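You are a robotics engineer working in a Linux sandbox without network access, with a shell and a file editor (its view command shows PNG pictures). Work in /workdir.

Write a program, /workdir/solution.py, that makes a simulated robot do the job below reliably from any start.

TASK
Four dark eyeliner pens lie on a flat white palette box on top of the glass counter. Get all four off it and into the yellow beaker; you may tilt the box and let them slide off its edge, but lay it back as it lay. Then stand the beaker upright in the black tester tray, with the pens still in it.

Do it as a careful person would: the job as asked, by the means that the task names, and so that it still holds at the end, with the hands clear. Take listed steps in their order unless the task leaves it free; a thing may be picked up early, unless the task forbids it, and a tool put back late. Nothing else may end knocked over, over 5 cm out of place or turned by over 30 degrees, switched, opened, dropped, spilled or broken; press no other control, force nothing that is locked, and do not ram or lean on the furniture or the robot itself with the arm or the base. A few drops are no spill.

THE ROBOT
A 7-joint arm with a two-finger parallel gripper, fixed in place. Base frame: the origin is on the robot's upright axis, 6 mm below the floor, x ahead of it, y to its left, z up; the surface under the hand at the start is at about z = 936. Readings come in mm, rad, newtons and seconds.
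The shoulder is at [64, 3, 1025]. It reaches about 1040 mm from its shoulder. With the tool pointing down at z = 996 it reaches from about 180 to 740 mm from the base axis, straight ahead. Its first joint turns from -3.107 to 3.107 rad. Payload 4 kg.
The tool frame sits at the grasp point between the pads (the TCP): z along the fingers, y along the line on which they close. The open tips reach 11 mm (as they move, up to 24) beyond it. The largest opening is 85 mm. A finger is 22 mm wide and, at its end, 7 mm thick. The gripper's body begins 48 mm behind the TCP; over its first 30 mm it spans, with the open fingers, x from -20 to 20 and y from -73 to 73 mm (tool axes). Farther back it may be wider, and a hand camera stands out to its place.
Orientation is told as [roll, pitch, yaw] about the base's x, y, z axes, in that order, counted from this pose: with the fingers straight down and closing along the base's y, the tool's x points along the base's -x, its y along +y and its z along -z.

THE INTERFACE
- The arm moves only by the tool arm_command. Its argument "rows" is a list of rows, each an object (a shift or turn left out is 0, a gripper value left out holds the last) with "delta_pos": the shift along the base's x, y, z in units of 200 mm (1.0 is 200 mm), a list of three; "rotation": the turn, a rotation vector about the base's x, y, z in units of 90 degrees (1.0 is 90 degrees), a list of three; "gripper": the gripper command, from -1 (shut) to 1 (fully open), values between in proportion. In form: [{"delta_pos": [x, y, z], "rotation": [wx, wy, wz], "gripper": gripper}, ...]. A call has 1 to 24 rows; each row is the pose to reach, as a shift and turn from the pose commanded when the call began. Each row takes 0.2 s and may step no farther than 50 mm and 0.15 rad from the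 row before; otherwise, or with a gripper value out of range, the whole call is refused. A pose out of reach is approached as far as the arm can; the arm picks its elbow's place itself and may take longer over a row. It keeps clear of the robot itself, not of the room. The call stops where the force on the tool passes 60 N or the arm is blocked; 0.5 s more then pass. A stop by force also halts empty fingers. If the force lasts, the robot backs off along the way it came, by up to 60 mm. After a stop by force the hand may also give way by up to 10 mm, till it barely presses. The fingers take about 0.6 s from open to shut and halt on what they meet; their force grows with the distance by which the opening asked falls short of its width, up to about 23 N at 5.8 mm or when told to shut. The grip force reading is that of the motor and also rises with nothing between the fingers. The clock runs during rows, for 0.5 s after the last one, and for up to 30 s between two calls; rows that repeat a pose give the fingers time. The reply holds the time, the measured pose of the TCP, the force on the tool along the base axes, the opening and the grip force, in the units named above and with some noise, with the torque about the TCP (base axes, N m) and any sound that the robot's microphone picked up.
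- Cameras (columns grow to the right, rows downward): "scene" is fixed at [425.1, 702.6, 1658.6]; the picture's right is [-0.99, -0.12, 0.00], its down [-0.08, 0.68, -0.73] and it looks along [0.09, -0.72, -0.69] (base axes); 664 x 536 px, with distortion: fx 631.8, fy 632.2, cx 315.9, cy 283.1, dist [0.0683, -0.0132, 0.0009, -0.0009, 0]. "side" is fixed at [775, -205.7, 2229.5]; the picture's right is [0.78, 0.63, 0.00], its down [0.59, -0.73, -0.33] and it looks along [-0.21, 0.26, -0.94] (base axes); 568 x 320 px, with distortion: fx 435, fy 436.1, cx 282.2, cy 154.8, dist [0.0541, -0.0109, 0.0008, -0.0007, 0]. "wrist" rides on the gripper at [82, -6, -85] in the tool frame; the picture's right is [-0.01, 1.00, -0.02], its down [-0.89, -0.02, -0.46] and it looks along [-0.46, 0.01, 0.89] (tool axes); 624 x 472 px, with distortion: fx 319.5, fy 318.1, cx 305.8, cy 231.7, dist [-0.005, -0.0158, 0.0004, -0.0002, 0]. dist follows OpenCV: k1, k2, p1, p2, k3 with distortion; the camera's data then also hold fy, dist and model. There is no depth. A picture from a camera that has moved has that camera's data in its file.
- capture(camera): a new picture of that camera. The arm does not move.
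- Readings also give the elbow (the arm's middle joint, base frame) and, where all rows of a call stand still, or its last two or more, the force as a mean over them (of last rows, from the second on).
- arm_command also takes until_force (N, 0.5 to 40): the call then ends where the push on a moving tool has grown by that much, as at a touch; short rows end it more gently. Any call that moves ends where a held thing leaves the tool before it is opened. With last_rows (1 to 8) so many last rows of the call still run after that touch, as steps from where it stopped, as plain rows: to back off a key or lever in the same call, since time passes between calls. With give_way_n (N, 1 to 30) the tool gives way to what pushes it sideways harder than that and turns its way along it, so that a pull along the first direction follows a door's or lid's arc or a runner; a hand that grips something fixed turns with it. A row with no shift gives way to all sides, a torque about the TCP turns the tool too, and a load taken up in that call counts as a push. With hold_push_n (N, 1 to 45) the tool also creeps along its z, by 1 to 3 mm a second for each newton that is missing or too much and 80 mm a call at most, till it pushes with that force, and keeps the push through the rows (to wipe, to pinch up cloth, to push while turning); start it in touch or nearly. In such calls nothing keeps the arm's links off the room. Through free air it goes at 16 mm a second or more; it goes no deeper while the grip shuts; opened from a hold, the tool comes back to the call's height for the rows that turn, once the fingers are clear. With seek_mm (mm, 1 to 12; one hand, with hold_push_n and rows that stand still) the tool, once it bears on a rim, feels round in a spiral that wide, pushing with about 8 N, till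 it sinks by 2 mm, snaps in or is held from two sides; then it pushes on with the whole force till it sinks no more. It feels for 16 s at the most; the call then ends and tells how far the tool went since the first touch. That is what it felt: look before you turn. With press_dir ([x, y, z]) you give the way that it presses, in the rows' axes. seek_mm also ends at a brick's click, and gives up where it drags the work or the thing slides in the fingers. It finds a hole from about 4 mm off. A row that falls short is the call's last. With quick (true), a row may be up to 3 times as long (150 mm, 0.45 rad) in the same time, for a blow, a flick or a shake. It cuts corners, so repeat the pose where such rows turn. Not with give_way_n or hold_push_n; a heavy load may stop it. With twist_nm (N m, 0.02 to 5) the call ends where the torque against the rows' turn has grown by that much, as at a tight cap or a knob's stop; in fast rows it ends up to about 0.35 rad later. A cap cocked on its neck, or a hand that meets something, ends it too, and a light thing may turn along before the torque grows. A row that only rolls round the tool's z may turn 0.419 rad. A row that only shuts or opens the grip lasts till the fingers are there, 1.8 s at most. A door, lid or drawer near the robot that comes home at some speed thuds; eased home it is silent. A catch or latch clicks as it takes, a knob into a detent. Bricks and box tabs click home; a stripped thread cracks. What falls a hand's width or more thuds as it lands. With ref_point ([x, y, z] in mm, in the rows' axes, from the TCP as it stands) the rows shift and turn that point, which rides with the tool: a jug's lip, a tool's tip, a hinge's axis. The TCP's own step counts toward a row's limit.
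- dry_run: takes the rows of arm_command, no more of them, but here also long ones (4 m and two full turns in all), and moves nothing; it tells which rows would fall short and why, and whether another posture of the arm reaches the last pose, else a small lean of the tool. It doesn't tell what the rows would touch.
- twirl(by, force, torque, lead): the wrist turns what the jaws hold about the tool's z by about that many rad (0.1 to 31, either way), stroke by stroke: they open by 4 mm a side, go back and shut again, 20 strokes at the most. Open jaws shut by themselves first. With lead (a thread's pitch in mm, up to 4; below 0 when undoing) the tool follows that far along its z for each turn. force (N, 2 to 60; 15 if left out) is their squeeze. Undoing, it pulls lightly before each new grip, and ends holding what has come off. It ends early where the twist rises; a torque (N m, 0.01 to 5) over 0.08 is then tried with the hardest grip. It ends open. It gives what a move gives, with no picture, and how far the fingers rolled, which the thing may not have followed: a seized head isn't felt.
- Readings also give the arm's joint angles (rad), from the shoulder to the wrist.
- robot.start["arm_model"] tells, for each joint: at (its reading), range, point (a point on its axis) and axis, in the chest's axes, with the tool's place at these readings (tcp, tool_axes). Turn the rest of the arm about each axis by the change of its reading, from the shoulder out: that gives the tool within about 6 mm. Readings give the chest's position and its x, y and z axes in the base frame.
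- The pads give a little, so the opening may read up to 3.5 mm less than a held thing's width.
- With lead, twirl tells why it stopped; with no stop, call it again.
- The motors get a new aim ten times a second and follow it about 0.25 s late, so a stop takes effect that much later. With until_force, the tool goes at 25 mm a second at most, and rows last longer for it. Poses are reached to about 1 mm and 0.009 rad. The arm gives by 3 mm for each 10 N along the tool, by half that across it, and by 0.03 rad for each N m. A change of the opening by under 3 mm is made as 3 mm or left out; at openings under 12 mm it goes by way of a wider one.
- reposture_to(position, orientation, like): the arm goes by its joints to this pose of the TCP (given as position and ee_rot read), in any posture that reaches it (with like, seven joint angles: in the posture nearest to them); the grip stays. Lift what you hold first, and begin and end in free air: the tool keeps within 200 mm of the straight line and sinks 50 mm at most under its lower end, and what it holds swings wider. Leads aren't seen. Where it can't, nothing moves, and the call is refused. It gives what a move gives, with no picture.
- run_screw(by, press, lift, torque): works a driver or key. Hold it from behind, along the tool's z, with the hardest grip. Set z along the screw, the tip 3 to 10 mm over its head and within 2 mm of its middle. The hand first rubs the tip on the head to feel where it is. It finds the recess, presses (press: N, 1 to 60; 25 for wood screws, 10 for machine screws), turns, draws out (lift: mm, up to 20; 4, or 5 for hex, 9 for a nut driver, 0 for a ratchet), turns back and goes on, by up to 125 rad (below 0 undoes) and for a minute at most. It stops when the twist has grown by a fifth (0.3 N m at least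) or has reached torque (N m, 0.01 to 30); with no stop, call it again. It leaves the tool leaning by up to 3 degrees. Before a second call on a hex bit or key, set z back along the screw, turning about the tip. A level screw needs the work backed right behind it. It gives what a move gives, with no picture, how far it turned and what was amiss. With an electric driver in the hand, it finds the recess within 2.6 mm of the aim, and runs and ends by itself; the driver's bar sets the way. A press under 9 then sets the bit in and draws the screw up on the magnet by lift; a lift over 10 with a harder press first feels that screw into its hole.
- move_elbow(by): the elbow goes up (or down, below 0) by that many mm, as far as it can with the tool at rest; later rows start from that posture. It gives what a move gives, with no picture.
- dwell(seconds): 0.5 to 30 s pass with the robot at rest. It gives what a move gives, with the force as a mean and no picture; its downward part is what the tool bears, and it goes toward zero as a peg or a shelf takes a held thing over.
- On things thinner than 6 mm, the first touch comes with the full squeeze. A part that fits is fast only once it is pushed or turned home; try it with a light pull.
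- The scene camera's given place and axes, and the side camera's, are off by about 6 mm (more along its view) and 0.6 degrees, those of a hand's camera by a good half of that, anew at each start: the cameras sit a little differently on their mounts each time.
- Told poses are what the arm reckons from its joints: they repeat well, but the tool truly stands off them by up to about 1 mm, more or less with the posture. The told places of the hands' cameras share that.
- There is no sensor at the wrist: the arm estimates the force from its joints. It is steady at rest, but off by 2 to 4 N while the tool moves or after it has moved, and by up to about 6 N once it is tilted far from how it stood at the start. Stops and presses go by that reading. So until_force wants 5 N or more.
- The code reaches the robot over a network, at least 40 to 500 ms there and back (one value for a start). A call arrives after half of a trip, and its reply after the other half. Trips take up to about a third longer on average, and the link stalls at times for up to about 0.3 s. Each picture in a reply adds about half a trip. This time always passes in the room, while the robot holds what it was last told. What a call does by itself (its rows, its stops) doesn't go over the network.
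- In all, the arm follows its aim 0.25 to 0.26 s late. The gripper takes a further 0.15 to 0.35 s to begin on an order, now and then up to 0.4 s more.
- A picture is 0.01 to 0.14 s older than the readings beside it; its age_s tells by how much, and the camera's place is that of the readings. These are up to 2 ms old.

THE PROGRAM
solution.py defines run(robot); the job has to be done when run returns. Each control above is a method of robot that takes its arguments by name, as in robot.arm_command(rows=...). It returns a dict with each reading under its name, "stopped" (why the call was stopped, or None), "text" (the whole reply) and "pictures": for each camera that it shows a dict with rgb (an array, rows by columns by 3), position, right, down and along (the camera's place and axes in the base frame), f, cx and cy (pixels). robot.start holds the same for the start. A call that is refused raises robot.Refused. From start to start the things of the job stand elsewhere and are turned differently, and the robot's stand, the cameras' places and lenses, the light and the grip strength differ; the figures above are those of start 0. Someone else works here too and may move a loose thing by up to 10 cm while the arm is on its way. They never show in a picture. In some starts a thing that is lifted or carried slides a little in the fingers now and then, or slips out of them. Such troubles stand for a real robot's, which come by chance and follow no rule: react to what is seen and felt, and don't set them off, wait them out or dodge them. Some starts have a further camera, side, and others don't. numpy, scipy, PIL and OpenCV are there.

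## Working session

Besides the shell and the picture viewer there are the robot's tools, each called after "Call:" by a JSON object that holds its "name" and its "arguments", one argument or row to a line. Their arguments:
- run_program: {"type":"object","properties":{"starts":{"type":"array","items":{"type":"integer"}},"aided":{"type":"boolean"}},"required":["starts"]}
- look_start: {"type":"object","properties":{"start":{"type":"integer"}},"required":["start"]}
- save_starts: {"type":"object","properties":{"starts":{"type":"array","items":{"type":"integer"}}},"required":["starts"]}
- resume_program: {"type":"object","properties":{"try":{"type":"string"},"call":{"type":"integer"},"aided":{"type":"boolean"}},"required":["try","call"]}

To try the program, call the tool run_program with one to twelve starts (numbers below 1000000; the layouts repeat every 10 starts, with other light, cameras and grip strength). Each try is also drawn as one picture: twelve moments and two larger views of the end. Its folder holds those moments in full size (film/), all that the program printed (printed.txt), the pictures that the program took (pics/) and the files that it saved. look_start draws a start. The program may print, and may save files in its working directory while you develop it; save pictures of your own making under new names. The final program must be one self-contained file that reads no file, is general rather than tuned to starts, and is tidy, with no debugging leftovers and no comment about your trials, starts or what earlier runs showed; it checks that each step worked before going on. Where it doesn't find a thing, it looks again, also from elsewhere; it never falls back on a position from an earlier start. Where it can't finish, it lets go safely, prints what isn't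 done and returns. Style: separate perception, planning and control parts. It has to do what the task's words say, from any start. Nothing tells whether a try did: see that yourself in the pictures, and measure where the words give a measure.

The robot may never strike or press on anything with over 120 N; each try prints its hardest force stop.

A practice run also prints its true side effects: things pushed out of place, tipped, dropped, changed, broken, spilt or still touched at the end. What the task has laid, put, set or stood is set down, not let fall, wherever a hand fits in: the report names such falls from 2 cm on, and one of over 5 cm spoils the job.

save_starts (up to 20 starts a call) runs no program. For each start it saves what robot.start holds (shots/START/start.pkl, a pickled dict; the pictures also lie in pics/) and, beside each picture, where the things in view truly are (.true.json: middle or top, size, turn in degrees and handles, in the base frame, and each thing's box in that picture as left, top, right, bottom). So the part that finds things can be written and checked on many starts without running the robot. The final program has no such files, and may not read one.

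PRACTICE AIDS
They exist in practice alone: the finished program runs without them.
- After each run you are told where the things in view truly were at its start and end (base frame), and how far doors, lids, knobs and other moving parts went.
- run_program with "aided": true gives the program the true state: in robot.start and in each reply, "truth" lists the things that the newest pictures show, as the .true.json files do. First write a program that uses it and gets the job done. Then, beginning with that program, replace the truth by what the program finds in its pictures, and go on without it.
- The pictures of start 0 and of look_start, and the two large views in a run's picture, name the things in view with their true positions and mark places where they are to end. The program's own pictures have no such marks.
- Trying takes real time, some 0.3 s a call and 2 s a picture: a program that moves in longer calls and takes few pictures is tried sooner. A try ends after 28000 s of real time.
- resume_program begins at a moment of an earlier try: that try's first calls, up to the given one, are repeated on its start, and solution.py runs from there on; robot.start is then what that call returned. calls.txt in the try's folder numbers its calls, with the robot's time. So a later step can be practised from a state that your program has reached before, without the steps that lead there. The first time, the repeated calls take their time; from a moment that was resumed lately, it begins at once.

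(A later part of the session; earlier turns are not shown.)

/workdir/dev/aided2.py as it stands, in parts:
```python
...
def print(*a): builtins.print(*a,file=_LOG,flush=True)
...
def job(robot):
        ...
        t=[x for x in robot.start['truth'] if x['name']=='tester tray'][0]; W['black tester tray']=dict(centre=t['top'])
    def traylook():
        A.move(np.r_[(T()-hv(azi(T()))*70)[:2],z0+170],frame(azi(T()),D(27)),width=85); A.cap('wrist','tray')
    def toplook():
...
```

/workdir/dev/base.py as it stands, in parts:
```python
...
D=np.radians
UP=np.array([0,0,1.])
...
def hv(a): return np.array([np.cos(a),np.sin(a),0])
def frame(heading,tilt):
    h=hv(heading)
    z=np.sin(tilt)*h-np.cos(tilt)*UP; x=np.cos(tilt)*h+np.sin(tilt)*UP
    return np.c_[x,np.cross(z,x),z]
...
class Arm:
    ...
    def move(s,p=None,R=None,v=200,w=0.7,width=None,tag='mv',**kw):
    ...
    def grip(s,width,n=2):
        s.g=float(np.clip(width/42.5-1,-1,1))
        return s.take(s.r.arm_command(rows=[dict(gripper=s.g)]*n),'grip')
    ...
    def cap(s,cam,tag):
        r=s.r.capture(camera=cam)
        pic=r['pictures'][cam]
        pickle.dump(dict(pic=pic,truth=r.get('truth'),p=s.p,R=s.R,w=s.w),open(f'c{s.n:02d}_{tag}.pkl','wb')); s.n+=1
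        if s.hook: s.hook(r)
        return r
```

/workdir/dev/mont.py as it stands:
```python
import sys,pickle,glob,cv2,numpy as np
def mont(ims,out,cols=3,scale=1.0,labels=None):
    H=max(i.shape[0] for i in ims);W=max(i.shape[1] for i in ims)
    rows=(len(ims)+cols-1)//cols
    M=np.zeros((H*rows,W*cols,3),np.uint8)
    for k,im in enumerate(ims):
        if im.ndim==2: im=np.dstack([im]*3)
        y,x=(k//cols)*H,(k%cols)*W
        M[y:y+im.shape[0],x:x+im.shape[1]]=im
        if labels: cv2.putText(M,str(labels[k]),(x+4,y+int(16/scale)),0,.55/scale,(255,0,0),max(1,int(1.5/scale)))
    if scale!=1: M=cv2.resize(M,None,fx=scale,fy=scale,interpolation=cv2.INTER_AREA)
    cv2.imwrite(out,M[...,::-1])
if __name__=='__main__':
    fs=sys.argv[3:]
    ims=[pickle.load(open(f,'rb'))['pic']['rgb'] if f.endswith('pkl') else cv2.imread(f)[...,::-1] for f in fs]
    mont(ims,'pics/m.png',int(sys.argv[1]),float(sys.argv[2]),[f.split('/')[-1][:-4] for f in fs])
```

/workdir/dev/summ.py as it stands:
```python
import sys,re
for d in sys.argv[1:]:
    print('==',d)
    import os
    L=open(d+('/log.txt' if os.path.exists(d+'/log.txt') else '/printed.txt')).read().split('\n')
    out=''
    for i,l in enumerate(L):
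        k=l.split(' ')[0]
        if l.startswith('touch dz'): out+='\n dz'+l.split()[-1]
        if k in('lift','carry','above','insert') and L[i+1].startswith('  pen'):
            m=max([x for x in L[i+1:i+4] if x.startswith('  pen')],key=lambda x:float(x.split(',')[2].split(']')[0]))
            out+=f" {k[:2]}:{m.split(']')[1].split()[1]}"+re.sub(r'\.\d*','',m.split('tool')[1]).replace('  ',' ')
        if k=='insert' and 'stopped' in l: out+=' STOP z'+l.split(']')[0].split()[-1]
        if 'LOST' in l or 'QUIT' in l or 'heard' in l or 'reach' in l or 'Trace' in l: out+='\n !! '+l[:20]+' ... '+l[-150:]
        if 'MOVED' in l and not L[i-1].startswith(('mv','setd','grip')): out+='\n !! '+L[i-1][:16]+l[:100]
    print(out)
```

```bash
cd /workdir; python3 dev/summ.py runs/004* | sed -e 's/ \[[^]]*\]//g' | awk '/^ dz/{printf "%s |",$0;next}{print}'
```

```text
== runs/004_start0

 dz-0.98] li:90 ca:8 ab:8 in:8 | dz-0.68] li:90 ca:7 ab:7 in:7 | dz-1.28] li:90 ca:8 ab:8 in:7 | dz-0.68] li:90 ca:8 ab:8 in:8 |== runs/004_start11

 dz-0.88] li:90 | !! LOST ... LOST
 dz-0.78] li:90 ca:9 ab:9 in:8 | dz-1.48] li:90 ca:8 ab:8 in:8 | dz-0.88] li:90 ca:8 ab:8 in:8 | dz-1.48] li:90 ca:6 ab:6 in:6 |== runs/004_start12

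 dz-0.48] li:90 ca:8 ab:7 in:8 | dz-0.88] li:90 ca:9 ab:8 in:8 | !! back t 84.1 -77.0 0
 dz-0.28] li:90 ca:8 ab:8 in:8 | dz-0.98] li:90 ca:8 ab:8 in:8 |== runs/004_start19

 dz-0.58] li:90 ca:8 ab:8 in:8 | dz-1.48] li:90 ca:8 ab:8 in:8 | dz-0.78] li:90 ca:8 ab:8 in:8 | dz-1.38] li:90 ca:8 ab:8 in:8 |== runs/004_start3

 dz-0.48] li:90 ca:8 ab:8 in:8 | dz-1.28] li:90 ca:8 ab:8 in:8 | dz-1.68] li:90 ca:9 ab:8 in:8 | dz-0.98] li:90 ca:8 ab:8 in:8 |== runs/004_start4

 dz-0.98] li:90 ca:8 ab:8 in:8 | dz-1.28] li:90 ca:6 ab:6 in:5 | dz-0.88] li:90 ca:90 | !! LOST ... LOST
 dz-1.38] li:90 ca:8 ab:8 in:8 STOP z1148.8 ab:8 in:8 | dz-1.48] li:90 | !! LOST ... LOST
== runs/004_start5

 dz-0.18] li:90 ca:8 ab:8 in:8 STOP z1045.9 | dz-0.78] li:90 ca:8 ab:8 in:8 | !! back t 95.0 79.0 0
 dz-0.28] li:90 ca:8 ab:8 in:8 STOP z1043.6 | !! back t 138.5 79.0 0
 dz-0.98] li:90 ca:8 ab:9 in:8 | !! back t 182.1 78.0 0
== runs/004_start6

 dz-1.38] li:90 ca:9 ab:9 in:9 | dz-1.08] li:90 ca:8 ab:8 in:8 | dz-1.68] li:90 ca:8 ab:9 in:8 | dz-0.88] li:90 ca:8 ab:8 in:8 |== runs/004_start7

 dz-1.08] li:90 ca:8 ab:8 in:8 | dz-1.48] li:90 ca:8 ab:8 in:8 | dz-0.98] li:90 ca:8 ab:8 in:8 | dz-1.68] | !! LOST ... LOST
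 dz-0.98] li:90 ca:8 ab:8 in:8 |== runs/004_start8

 dz-1.28] li:90 ca:8 ab:8 in:8 | dz-0.88] li:90 ca:8 ab:8 in:8 | dz-1.18] li:90 ca:8 ab:7 in:8 | dz-0.78] li:90 ca:7 ab:7 in:8 |
```

```bash
cd /workdir; for s in 4 7 11; do echo == $s; grep -B6 -A3 LOST runs/004_start$s/log.txt | sed -e 's/ q \[[^]]*\]//' -e 's/ F \[[^]]*\]//' | grep -v '^Gt' | cut -c1-200; done; grep -B4 -A6 'insert.*1148.8' runs/004_start4/log.txt | sed -e 's/ q \[[^]]*\]//'| cut -c1-150;  grep -h -A1 '^back' runs/004_start5/log.txt | grep MOVED | cut -c1-90; for s in 0 3 4 5 6 7 8 11 12 19; do echo $s $(grep MOVED runs/004_start$s/log.txt | grep -v beaker | head -2)  $(grep 'MOVED staff' runs/004_start$s/log.txt | tail -4 | cut -d']' -f2- | sed -e 's/\.0//g'); done
```

```text
== 4
lift t 101.7 [ 416.3  175.8 1007.6] w 12.5 43.4  {}
  pen [446.0, 139.0, 987.0] -141.0 90 tool [30.6   0.12 41.53]
up t 103.2 [ 415.8  175.9 1052.3] w 12.5 42.4  {}
  pen [446.0, 139.0, 1032.0] -141.0 90 tool [31.08 -0.29 41.47]
carry t 104.7 [ 491.1  150.7 1075.6] w 0.0 34.0 stopped in row 5: the held thing left the tool; the commanded pose is now the measured one {}
  pen [482.0, 145.0, 946.0] -148.0 90 tool [-15.41  39.89 122.81]
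LOST
grip t 107.4 [ 491.2  150.6 1075.5] w 84.7 0.0  {}
mv t 108.9 [ 491.2  150.6 1123.4] w 84.7 0.1  {}
top t 111.9 [ 737.4  139.3 1094.7] w 84.7 0.0  {}
--
mv t 161.7 [388.7 152.7 967.5] w 30.4 0.1  {}
grip t 163.4 [388.7 153.  967.5] w 12.5 42.6  {}
lift t 164.7 [ 388.1  152.8 1007.6] w 10.4 2.0  {}
  pen [414.0, 119.0, 947.0] -141.0 90 tool [ 6.53  0.99 73.77]
up t 165.8 [ 388.2  152.6 1013.8] w 0.0 31.6 stopped in row 1: the held thing left the tool; the commanded pose is now the measured one {}
LOST
grip t 168.4 [ 388.2  152.8 1013.8] w 84.7 0.0  {}
mv t 170.1 [ 387.9  152.5 1122.8] w 84.7 0.0  {}
mv t 172.8 [ 548.9   41.4 1092.9] w 84.7 0.1  {}
== 7
  pen [444.0, 210.0, 956.0] -145.0 90 tool [  4.91 -91.94  26.22]
touch dz [ 0.24 -0.45 -1.68]
mv t 157.7 [365.3 159.9 978.5] w 29.9 0.1  {}
grip t 159.5 [365.2 159.9 978.4] w 0.0 32.4  {}
lift t 161.1 [ 365.3  160.5 1018.4] w 0.0 32.1  {}
LOST
grip t 164.1 [ 365.5  160.2 1018.1] w 85.3 0.1  {}
mv t 166.3 [ 364.9  159.7 1134.3] w 85.3 0.1  {}
top t 169.4 [ 649.8  217.3 1106. ] w 85.3 0.0  {}
== 11
touch dz [-0.2  -0.68 -0.88]
mv t 25.8 [499.1 243.1 968. ] w 30.4 0.1  {}
grip t 27.5 [499.1 243.2 968.1] w 12.8 22.7  {}
lift t 28.9 [ 499.   243.3 1008.1] w 0.0 17.3 stopped in row 3: the held thing left the tool; the commanded pose is now the measured one {}
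  pen [529.0, 209.0, 947.0] -140.0 90 tool [ 9.18  0.01 75.67]
LOST
grip t 31.5 [ 499.   243.4 1007.7] w 85.2 0.0  {}
mv t 33.0 [ 498.9  242.7 1124.9] w 85.2 0.1  {}
top t 35.8 [ 690.9  315.5 1095.7] w 85.2 0.1  {}
  pen [691.0, 96.0, 1085.0] -161.0 8 tool [30.69  0.23 41.29]
above t 131.8 [ 745.4  123.7 1148.6] F [-0.9, -0.1, -1.7] w 12.5 42.5  {}
  pen [756.0, 133.0, 1099.0] -161.0 8 tool [30.46 -0.42 41.6 ]
  pen [757.0, 133.0, 984.0] 110.0 5 tool [120.73  -1.58 112.86]
insert t 133.1 [ 744.9  124.  1148.8] F [-0.5, 0.5, -1.5] w 12.5 43.1 stopped in row 2: the force on the tool changed by as much as was asked; the com
  pen [755.0, 133.0, 1099.0] -160.0 8 tool [31.06 -0.25 41.21]
  pen [752.0, 128.0, 984.0] 110.0 1 tool [125.33  -2.3  107.29]
above t 134.1 [ 728.6  129.8 1150.4] F [-1.2, -1.1, -0.2] w 12.5 42.4  {}
  pen [739.0, 138.0, 1101.0] -161.0 8 tool [30.65 -0.53 40.94]
  pen [736.0, 134.0, 983.0] 109.0 17 tool [126.42  -0.69 110.06]
insert t 139.2 [ 728.9  130.5 1039.5] F [-1.1, -0.5, -1.6] w 12.5 42.6  {}
  MOVED staff beaker [729.0, 173.0, 981.0] [729.0, 172.0, 979.0] 79.0 0 [ 54.63  13.1  106
  MOVED staff beaker [725.0, 174.0, 982.0] [723.0, 173.0, 979.0] 79.0 0 [ 59.89 -11.16 108
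  MOVED staff beaker [725.0, 167.0, 983.0] [725.0, 168.0, 979.0] 78.0 0 [ 55.5   12.54 105
0 [714, 254, 1025] -30 2 [-7.11 -0.22 9.54] [610, 20, 1024] -45 1 [-7.73 -0.44 10.93] [610, 19, 986] -45 1 [-89 07 10.97]
3 [681, 280, 1021] 12 0 [-5.96 05 10.16] [574, 83, 1021] -3 0 [-6.14 08 107] [575, 83, 984] -3 0 [-6.35 0.23 10.66]
4 [748, 146, 1010] 113 0 [-8.71 0.51 10.74] [618, 47, 1009] 106 0 [-8.55 0.25 10.98] [619, 48, 972] 110 1 [-9.14 -0.85 11.72]
5 [725, 168, 979] 78 0 [ 55.5 12.54 105.78] [726, 170, 1021] 79 0 [-3.68 -1.86 9.71] [607, 38, 1020] 69 0 [-3.96 -1.46 108] [608, 37, 983] 69 0 [-4.24 -1.41 102]
6 [633, 306, 1016] 38 0 [-7. -0.49 12.48] [584, 159, 1016] 27 0 [-6.54 -0.46 12.65] [583, 158, 981] 27 0 [-6.49 0.35 11.67]
7 [659, 226, 1020] 27 0 [-9.4 -0.26 12.34] [587, 41, 1020] 12 0 [-9.22 -0.33 12.28] [588, 41, 982] 12 0 [-9.26 -0.19 12.91]
8 [752, 279, 988] 52 0 [ 42.93 -13.59 553] [754, 279, 1030] 55 0 [-2.87 -09 9.61] [658, 87, 1030] 42 1 [-2.51 -05 9.38] [658, 87, 992] 42 0 [-2.49 0.11 9.14]
11 [703, 325, 974] 168 2 [-4.63 1.4 11.86] [703, 326, 1013] 169 2 [-4.73 -0.34 12.43] [655, 28, 1013] 145 0 [-5.28 -0.54 13.32] [655, 28, 977] 146 0 [-4.91 -0.49 12.66]
12 [657, 402, 970] -77 0 [39.33 11.19 51.7 ] [658, 403, 1011] -77 0 [-6.13 -0.54 11.33] [592, 208, 1011] -89 1 [-6.35 0.23 11.26] [593, 208, 974] -89 0 [-64 -0.55 11.27]
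19 [815, 227, 1011] 65 2 [-7.84 -1.11 10.24] [682, 68, 1011] 54 2 [-7.42 -0.45 10.51] [681, 68, 973] 54 1 [-82 -0.31 9.3 ]
```

```bash
cd /workdir
python3 dev/mont.py 4 0.68 $(for s in 3 4 5 6 7 8 11 12; do ls runs/004_start$s/*_tray.pkl | head -1; done) $(for s in 3 6 8 12; do ls runs/004_start$s/c00*; done)
```

```text
(no output)
```

View /workdir/pics/m.png

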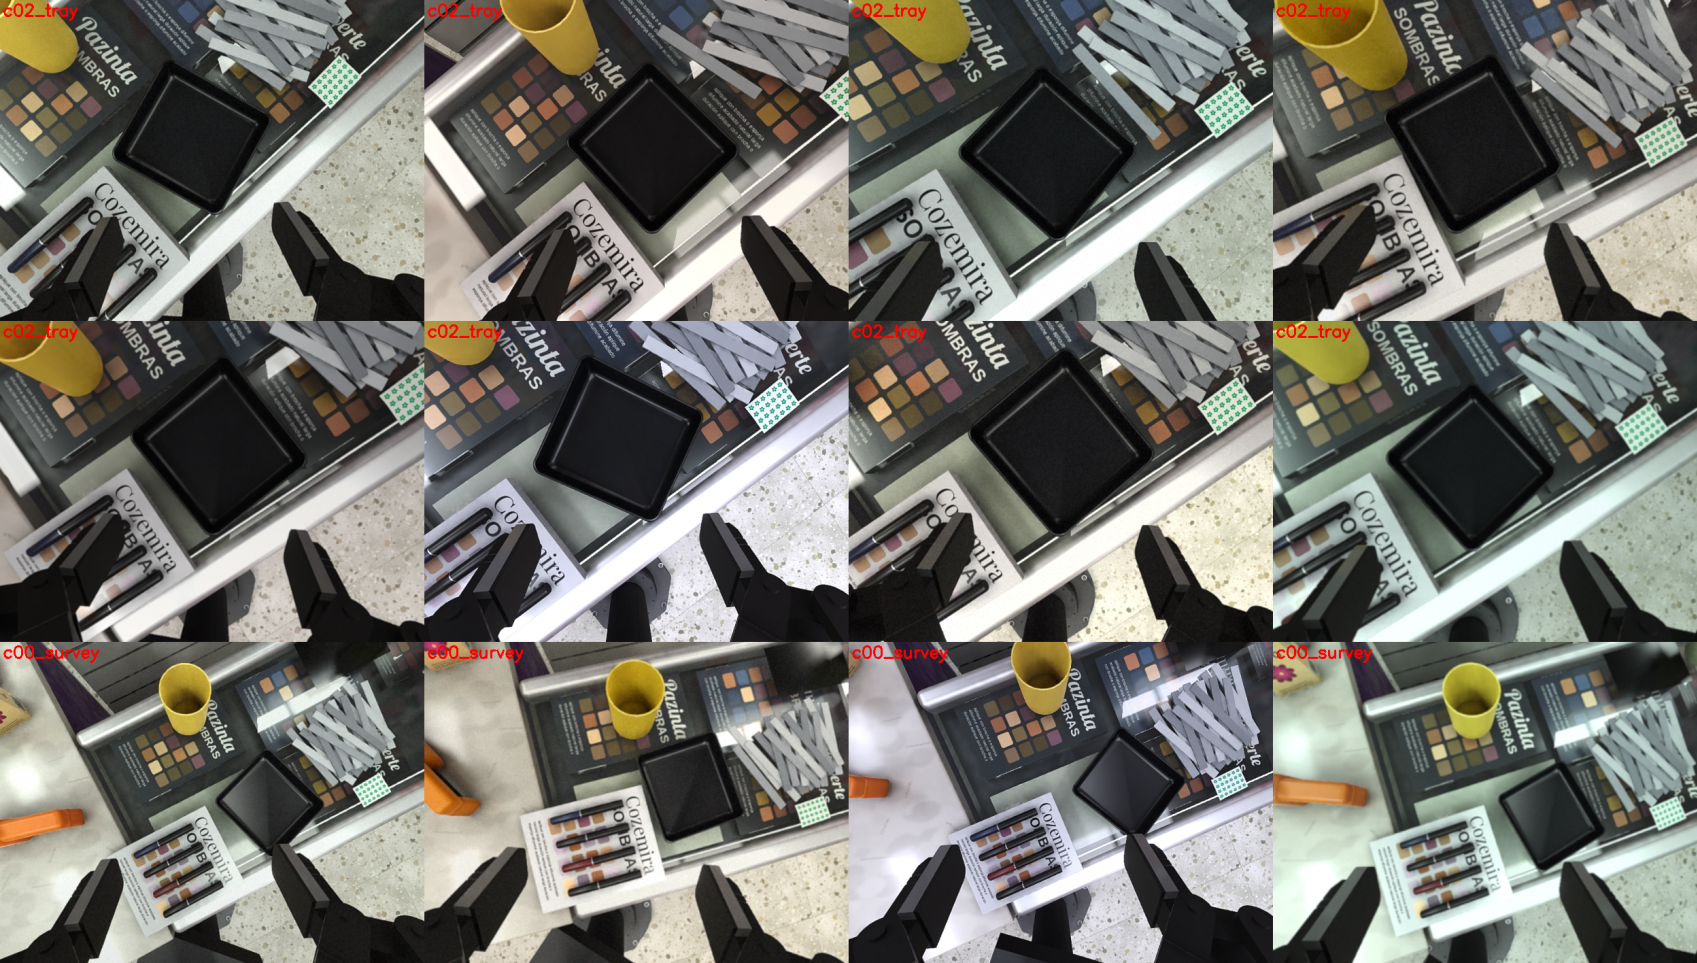

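```bash
cd /workdir; python3 - <<'E'
s=open('dev/aided2.py').read()
a=s.index("    traylook()\n    g=D(30)")
s=s[:a]+'''
    rng=np.random.default_rng(int(abs(robot.start['position'][1])*10))
    def surveys(tag):
        for k,(dr,ds,dz) in enumerate([(-210,0,290),(-170,-110,190),(-170,70,190)]):
            A.move(np.r_[(B()+hv(az)*dr+hv(az+np.pi/2)*ds)[:2],z0+dz],frame(az,D(27)),width=85); A.cap('wrist',tag+str(k))
    surveys('ref')
    g=D(30)
    pens=sorted(W['pens'],key=lambda x:-np.hypot(*x['centre'][:2]))
    c0=c.copy(); spots=[c0*.45+B()*.55+hv(h)*rng.uniform(-30,10), T()+hv(h)*rng.choice([0,0,-35]), c0+hv(h+np.pi/2)*rng.uniform(75,100), (T()+B())/2+hv(h)*10]
    for pen,spot in zip(pens,spots):
        L=pen['size'][2]; P=np.array(pen['centre']); R=frame(h,g); u=hv(h)
        Gt=np.array([-11,0,24.])+R.T@UP*5.5+R.T@u*3; G=P-u*(L/2-14)
        A.move(G-R@Gt+UP*80,R,width=30)
        A.move(G-R@Gt+UP*8,R)
        A.move(G-R@Gt,R,v=20)
        A.grip(0); A.move(A.p+UP*45)
        Ct=Gt+R.T@u*(L/2-14)
        R=frame(h+rng.uniform(0,1.2),g)
        if A.w>8: A.move(np.r_[spot[:2],z0+60]-R@Ct,R)
        A.grip(30); A.move(A.p+UP*50)
    A.move(A.p+UP*80)
    surveys('stray'); traylook()
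    for pen in list(W['pens']):
        P=np.array(pen['centre'])
        if P[2]<z0 or np.hypot(*P[:2])>850: continue
        R=frame(azi(P),D(30))
        for k,d in enumerate([np.array([-40,-30,260]),np.array([20,30,240])]):
            A.move(P+d-R@[82,-5,-85],R); A.cap('wrist','close'+str(k))
'''
open('dev/aided3.py','w').write(s)
E
cat dev/base.py dev/aided3.py > solution.py
```

```text
(no output)
```

Call:
{"name": "run_program", "arguments": {
  "starts": [21,23,27,28,30],
  "aided": true
}}

```text
start 21: the program ran to its end; ended at 82 s after 66 calls; force stops 0; side effects: none; picture: runs/005_start21/film.png
truly, at the start (base frame, mm): eyeliner middle [450.0, 137.0, 949.0], turned -139.0 degrees; staff beaker middle [700.0, 325.0, 973.0], turned 165.0 degrees; eyeliner middle [477.0, 160.0, 948.0], turned -139.0 degrees; eyeliner middle [504.0, 184.0, 948.0], turned -139.0 degrees; eyeliner middle [531.0, 207.0, 947.0], turned -139.0 degrees; tester tray top [651.0, 27.0, 929.0], turned -133.0 degrees; eyeshadow palette box middle [490.0, 172.0, 934.0], turned -139.0 degrees; price gun middle [543.0, 494.0, 983.0], turned -54.0 degrees
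truly, at the end (base frame, mm): eyeliner middle [681.0, 170.0, 931.0], turned -77.0 degrees; staff beaker middle [700.0, 325.0, 973.0], turned 165.0 degrees; eyeliner middle [559.0, 238.0, 931.0], turned -126.0 degrees; eyeliner middle [654.0, 23.0, 935.0], turned -134.0 degrees; eyeliner middle [598.0, 232.0, 931.0], turned -132.0 degrees; tester tray top [651.0, 27.0, 929.0], turned -133.0 degrees; eyeshadow palette box middle [490.0, 172.0, 934.0], turned -139.0 degrees; eyeshadow palette box middle [725.0, 221.0, 895.0], turned -139.0 degrees; eyeshadow palette box middle [588.0, 104.0, 895.0], turned -139.0 degrees; price gun trigger middle [568.0, 460.0, 944.0], turned to -0.0 degrees (shut 0.0, open 16.0); black tester tray middle [651.0, 27.0, 939.0], turned -133.0 degrees; price gun middle [543.0, 494.0, 983.0], turned -54.0 degrees; face powder box middle [683.0, 534.0, 977.0], turned -49.0 degrees; emery board middle [760.0, -38.0, 926.0], turned -126.0 degrees; emery board middle [755.0, -64.0, 928.0], turned -112.0 degrees; emery board middle [774.0, -55.0, 926.0], turned -129.0 degrees
truly, parts that move: price gun trigger turns from 0 (shut) to 16 (open) degrees: -0 at the start, -0 to -0 on the way, -0 at the end; brush drawer slides from 0 (shut) to 304 (open) mm: 0 at the start, 0 to 0 on the way, 0 at the end

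start 23: the program ran to its end; ended at 89 s after 66 calls; force stops 0; side effects: none; picture: runs/005_start23/film.png
truly, at the start (base frame, mm): eyeliner middle [367.0, 155.0, 958.0], turned -133.0 degrees; staff beaker middle [681.0, 280.0, 980.0], turned 12.0 degrees; eyeliner middle [394.0, 184.0, 958.0], turned -133.0 degrees; eyeliner middle [420.0, 212.0, 957.0], turned -133.0 degrees; eyeliner middle [446.0, 240.0, 956.0], turned -133.0 degrees; tester tray top [574.0, 83.0, 937.0], turned -115.0 degrees; eyeshadow palette box middle [402.0, 202.0, 942.0], turned -133.0 degrees; price gun middle [383.0, 480.0, 991.0], turned -57.0 degrees; price gun trigger middle [406.0, 445.0, 952.0], turned to -0.0 degrees (shut 0.0, open 16.0); eyeshadow palette box middle [502.0, 149.0, 904.0], turned -133.0 degrees
truly, at the end (base frame, mm): eyeliner middle [621.0, 189.0, 939.0], turned -83.0 degrees; staff beaker middle [681.0, 280.0, 980.0], turned 12.0 degrees; eyeliner middle [460.0, 253.0, 956.0], turned -114.0 degrees; eyeliner middle [548.0, 101.0, 943.0], turned -46.0 degrees; eyeliner middle [555.0, 262.0, 939.0], turned 117.0 degrees; tester tray top [574.0, 83.0, 937.0], turned -115.0 degrees; eyeshadow palette box middle [625.0, 281.0, 903.0], turned -133.0 degrees; eyeshadow palette box middle [403.0, 202.0, 942.0], turned -133.0 degrees; eyeshadow palette box middle [502.0, 149.0, 904.0], turned -133.0 degrees; black tester tray middle [574.0, 83.0, 947.0], turned -115.0 degrees; price gun trigger middle [406.0, 445.0, 952.0], turned to -0.0 degrees (shut 0.0, open 16.0); price gun middle [383.0, 480.0, 991.0], turned -57.0 degrees; emery board middle [690.0, 28.0, 934.0], turned -120.0 degrees; face powder box middle [559.0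, 591.0, 983.0], turned -35.0 degrees; emery board middle [688.0, 3.0, 936.0], turned -105.0 degrees; emery board middle [706.0, 13.0, 934.0], turned -122.0 degrees
truly, parts that move: price gun trigger turns from 0 (shut) to 16 (open) degrees: -0 at the start, -0 to -0 on the way, -0 at the end; brush drawer slides from 0 (shut) to 304 (open) mm: 0 at the start, 0 to 0 on the way, 0 at the end

start 27: the program ran to its end; ended at 108 s after 66 calls; force stops 0; side effects: none; picture: runs/005_start27/film.png
truly, at the start (base frame, mm): eyeliner middle [397.0, 126.0, 958.0], turned -137.0 degrees; staff beaker middle [659.0, 226.0, 978.0], turned 28.0 degrees; eyeliner middle [422.0, 149.0, 957.0], turned -137.0 degrees; eyeliner middle [448.0, 172.0, 957.0], turned -137.0 degrees; eyeliner middle [473.0, 196.0, 956.0], turned -137.0 degrees; tester tray top [586.0, 41.0, 938.0], turned -133.0 degrees; price gun middle [444.0, 431.0, 992.0], turned -54.0 degrees; price gun trigger middle [469.0, 396.0, 953.0], turned to -0.0 degrees (shut 0.0, open 16.0); eyeshadow palette box middle [435.0, 161.0, 943.0], turned -137.0 degrees; separated polish bottle middle [319.0, 626.0, 972.0], turned -47.0 degrees; brush drawer middle [280.0, 406.0, 803.0], slid to 0.0 (shut 0.0, open 304.0); separated polish bottle middle [289.0, 660.0, 972.0], turned -47.0 degrees
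truly, at the end (base frame, mm): eyeliner middle [627.0, 168.0, 940.0], turned -114.0 degrees; staff beaker middle [659.0, 226.0, 978.0], turned 28.0 degrees; eyeliner middle [497.0, 221.0, 955.0], turned -66.0 degrees; eyeliner middle [585.0, 41.0, 944.0], turned -69.0 degrees; eyeliner middle [567.0, 224.0, 940.0], turned 56.0 degrees; tester tray top [586.0, 41.0, 938.0], turned -133.0 degrees; eyeshadow palette box middle [435.0, 161.0, 943.0], turned -137.0 degrees; eyeshadow palette box middle [670.0, 215.0, 905.0], turned -137.0 degrees; price gun trigger middle [469.0, 396.0, 953.0], turned to -0.0 degrees (shut 0.0, open 16.0); eyeshadow palette box middle [537.0, 93.0, 906.0], turned -137.0 degrees; black tester tray middle [586.0, 41.0, 948.0], turned -133.0 degrees; price gun middle [444.0, 431.0, 992.0], turned -54.0 degrees; face powder box middle [620.0, 528.0, 984.0], turned -44.0 degrees; emery board middle [714.0, -43.0, 935.0], turned -124.0 degrees; emery board middle [710.0, -68.0, 938.0], turned -110.0 degrees; emery board middle [729.0, -59.0, 935.0], turned -127.0 degrees
truly, parts that move: price gun trigger turns from 0 (shut) to 16 (open) degrees: -0 at the start, -0 to -0 on the way, -0 at the end; brush drawer slides from 0 (shut) to 304 (open) mm: 0 at the start, 0 to 0 on the way, 0 at the end

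start 28: the program ran to its end; ended at 90 s after 66 calls; force stops 0; side effects: none; picture: runs/005_start28/film.png
truly, at the start (base frame, mm): eyeliner middle [445.0, 194.0, 961.0], turned -138.0 degrees; staff beaker middle [759.0, 277.0, 988.0], turned 57.0 degrees; eyeliner middle [471.0, 218.0, 961.0], turned -138.0 degrees; eyeliner middle [497.0, 242.0, 960.0], turned -138.0 degrees; eyeliner middle [524.0, 266.0, 960.0], turned -138.0 degrees; tester tray top [656.0, 87.0, 942.0], turned -109.0 degrees; eyeshadow palette box middle [484.0, 231.0, 947.0], turned -138.0 degrees; black tester tray middle [656.0, 87.0, 952.0], turned -109.0 degrees
truly, at the end (base frame, mm): eyeliner middle [722.0, 202.0, 944.0], turned 71.0 degrees; staff beaker middle [759.0, 277.0, 988.0], turned 57.0 degrees; eyeliner middle [568.0, 313.0, 944.0], turned -147.0 degrees; eyeliner middle [660.0, 95.0, 948.0], turned -114.0 degrees; eyeliner middle [630.0, 271.0, 944.0], turned -134.0 degrees; tester tray top [656.0, 87.0, 942.0], turned -109.0 degrees; eyeshadow palette box middle [718.0, 285.0, 908.0], turned -138.0 degrees; eyeshadow palette box middle [484.0, 231.0, 947.0], turned -138.0 degrees; eyeshadow palette box middle [584.0, 164.0, 908.0], turned -138.0 degrees; black tester tray middle [656.0, 87.0, 952.0], turned -109.0 degrees; price gun trigger middle [510.0, 521.0, 957.0], turned to -0.0 degrees (shut 0.0, open 16.0); emery board middle [760.0, 27.0, 939.0], turned -125.0 degrees; price gun middle [504.0, 563.0, 996.0], turned -82.0 degrees; face powder box middle [671.0, 600.0, 986.0], turned -18.0 degrees; emery board middle [756.0, 1.0, 941.0], turned -110.0 degrees; emery board middle [774.0, 11.0, 939.0], turned -127.0 degrees
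truly, parts that move: brush drawer slides from 0 (shut) to 304 (open) mm: 0 at the start, 0 to 0 on the way, 0 at the end; price gun trigger turns from 0 (shut) to 16 (open) degrees: -0 at the start, -0 to -0 on the way, -0 at the end

start 30: the program ran to its end; ended at 93 s after 66 calls; force stops 0; side effects: none; picture: runs/005_start30/film.png
truly, at the start (base frame, mm): eyeliner middle [424.0, 133.0, 959.0], turned -142.0 degrees; staff beaker middle [714.0, 255.0, 983.0], turned -30.0 degrees; eyeliner middle [451.0, 154.0, 959.0], turned -142.0 degrees; eyeliner middle [477.0, 175.0, 958.0], turned -142.0 degrees; eyeliner middle [504.0, 196.0, 958.0], turned -142.0 degrees; tester tray top [609.0, 19.0, 940.0], turned -128.0 degrees; eyeshadow palette box middle [465.0, 164.0, 945.0], turned -142.0 degrees; black tester tray middle [609.0, 19.0, 950.0], turned -128.0 degrees; eyeshadow palette box middle [563.0, 88.0, 907.0], turned -142.0 degrees; emery board middle [718.0, -51.0, 938.0], turned -135.0 degrees; nail sticker sheet middle [688.0, -186.0, 937.0], its own corners [[684.0, -149.0, 937.0], [653.0, -177.0, 937.0], [693.0, -222.0, 937.0], [724.0, -194.0, 937.0]], 100% lying open; emery board middle [725.0, -84.0, 940.0], turned -114.0 degrees
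truly, at the end (base frame, mm): eyeliner middle [658.0, 118.0, 943.0], turned 38.0 degrees; staff beaker middle [714.0, 255.0, 983.0], turned -30.0 degrees; eyeliner middle [533.0, 230.0, 957.0], turned -79.0 degrees; eyeliner middle [611.0, 19.0, 947.0], turned -103.0 degrees; eyeliner middle [587.0, 221.0, 943.0], turned 57.0 degrees; tester tray top [609.0, 19.0, 940.0], turned -128.0 degrees; price gun trigger middle [522.0, 349.0, 955.0], turned to -0.0 degrees (shut 0.0, open 16.0); eyeshadow palette box middle [465.0, 164.0, 945.0], turned -142.0 degrees; price gun middle [518.0, 391.0, 994.0], turned -84.0 degrees; eyeshadow palette box middle [704.0, 200.0, 907.0], turned -142.0 degrees; eyeshadow palette box middle [563.0, 88.0, 907.0], turned -142.0 degrees; black tester tray middle [609.0, 19.0, 950.0], turned -128.0 degrees; face powder box middle [686.0, 515.0, 986.0], turned -49.0 degrees; emery board middle [718.0, -51.0, 938.0], turned -135.0 degrees; emery board middle [748.0, -62.0, 938.0], turned -138.0 degrees; soap box middle [618.0, 597.0, 986.0], turned -52.0 degrees
truly, parts that move: price gun trigger turns from 0 (shut) to 16 (open) degrees: -0 at the start, -0 to -0 on the way, -0 at the end; brush drawer slides from 0 (shut) to 304 (open) mm: 0 at the start, 0 to 0 on the way, 0 at the end
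```

```bash
cd /workdir; python3 dev/mont.py 3 0.9 runs/005*/*stray1.pkl runs/005_start21/*tray.pkl
```

```text
(no output)
```

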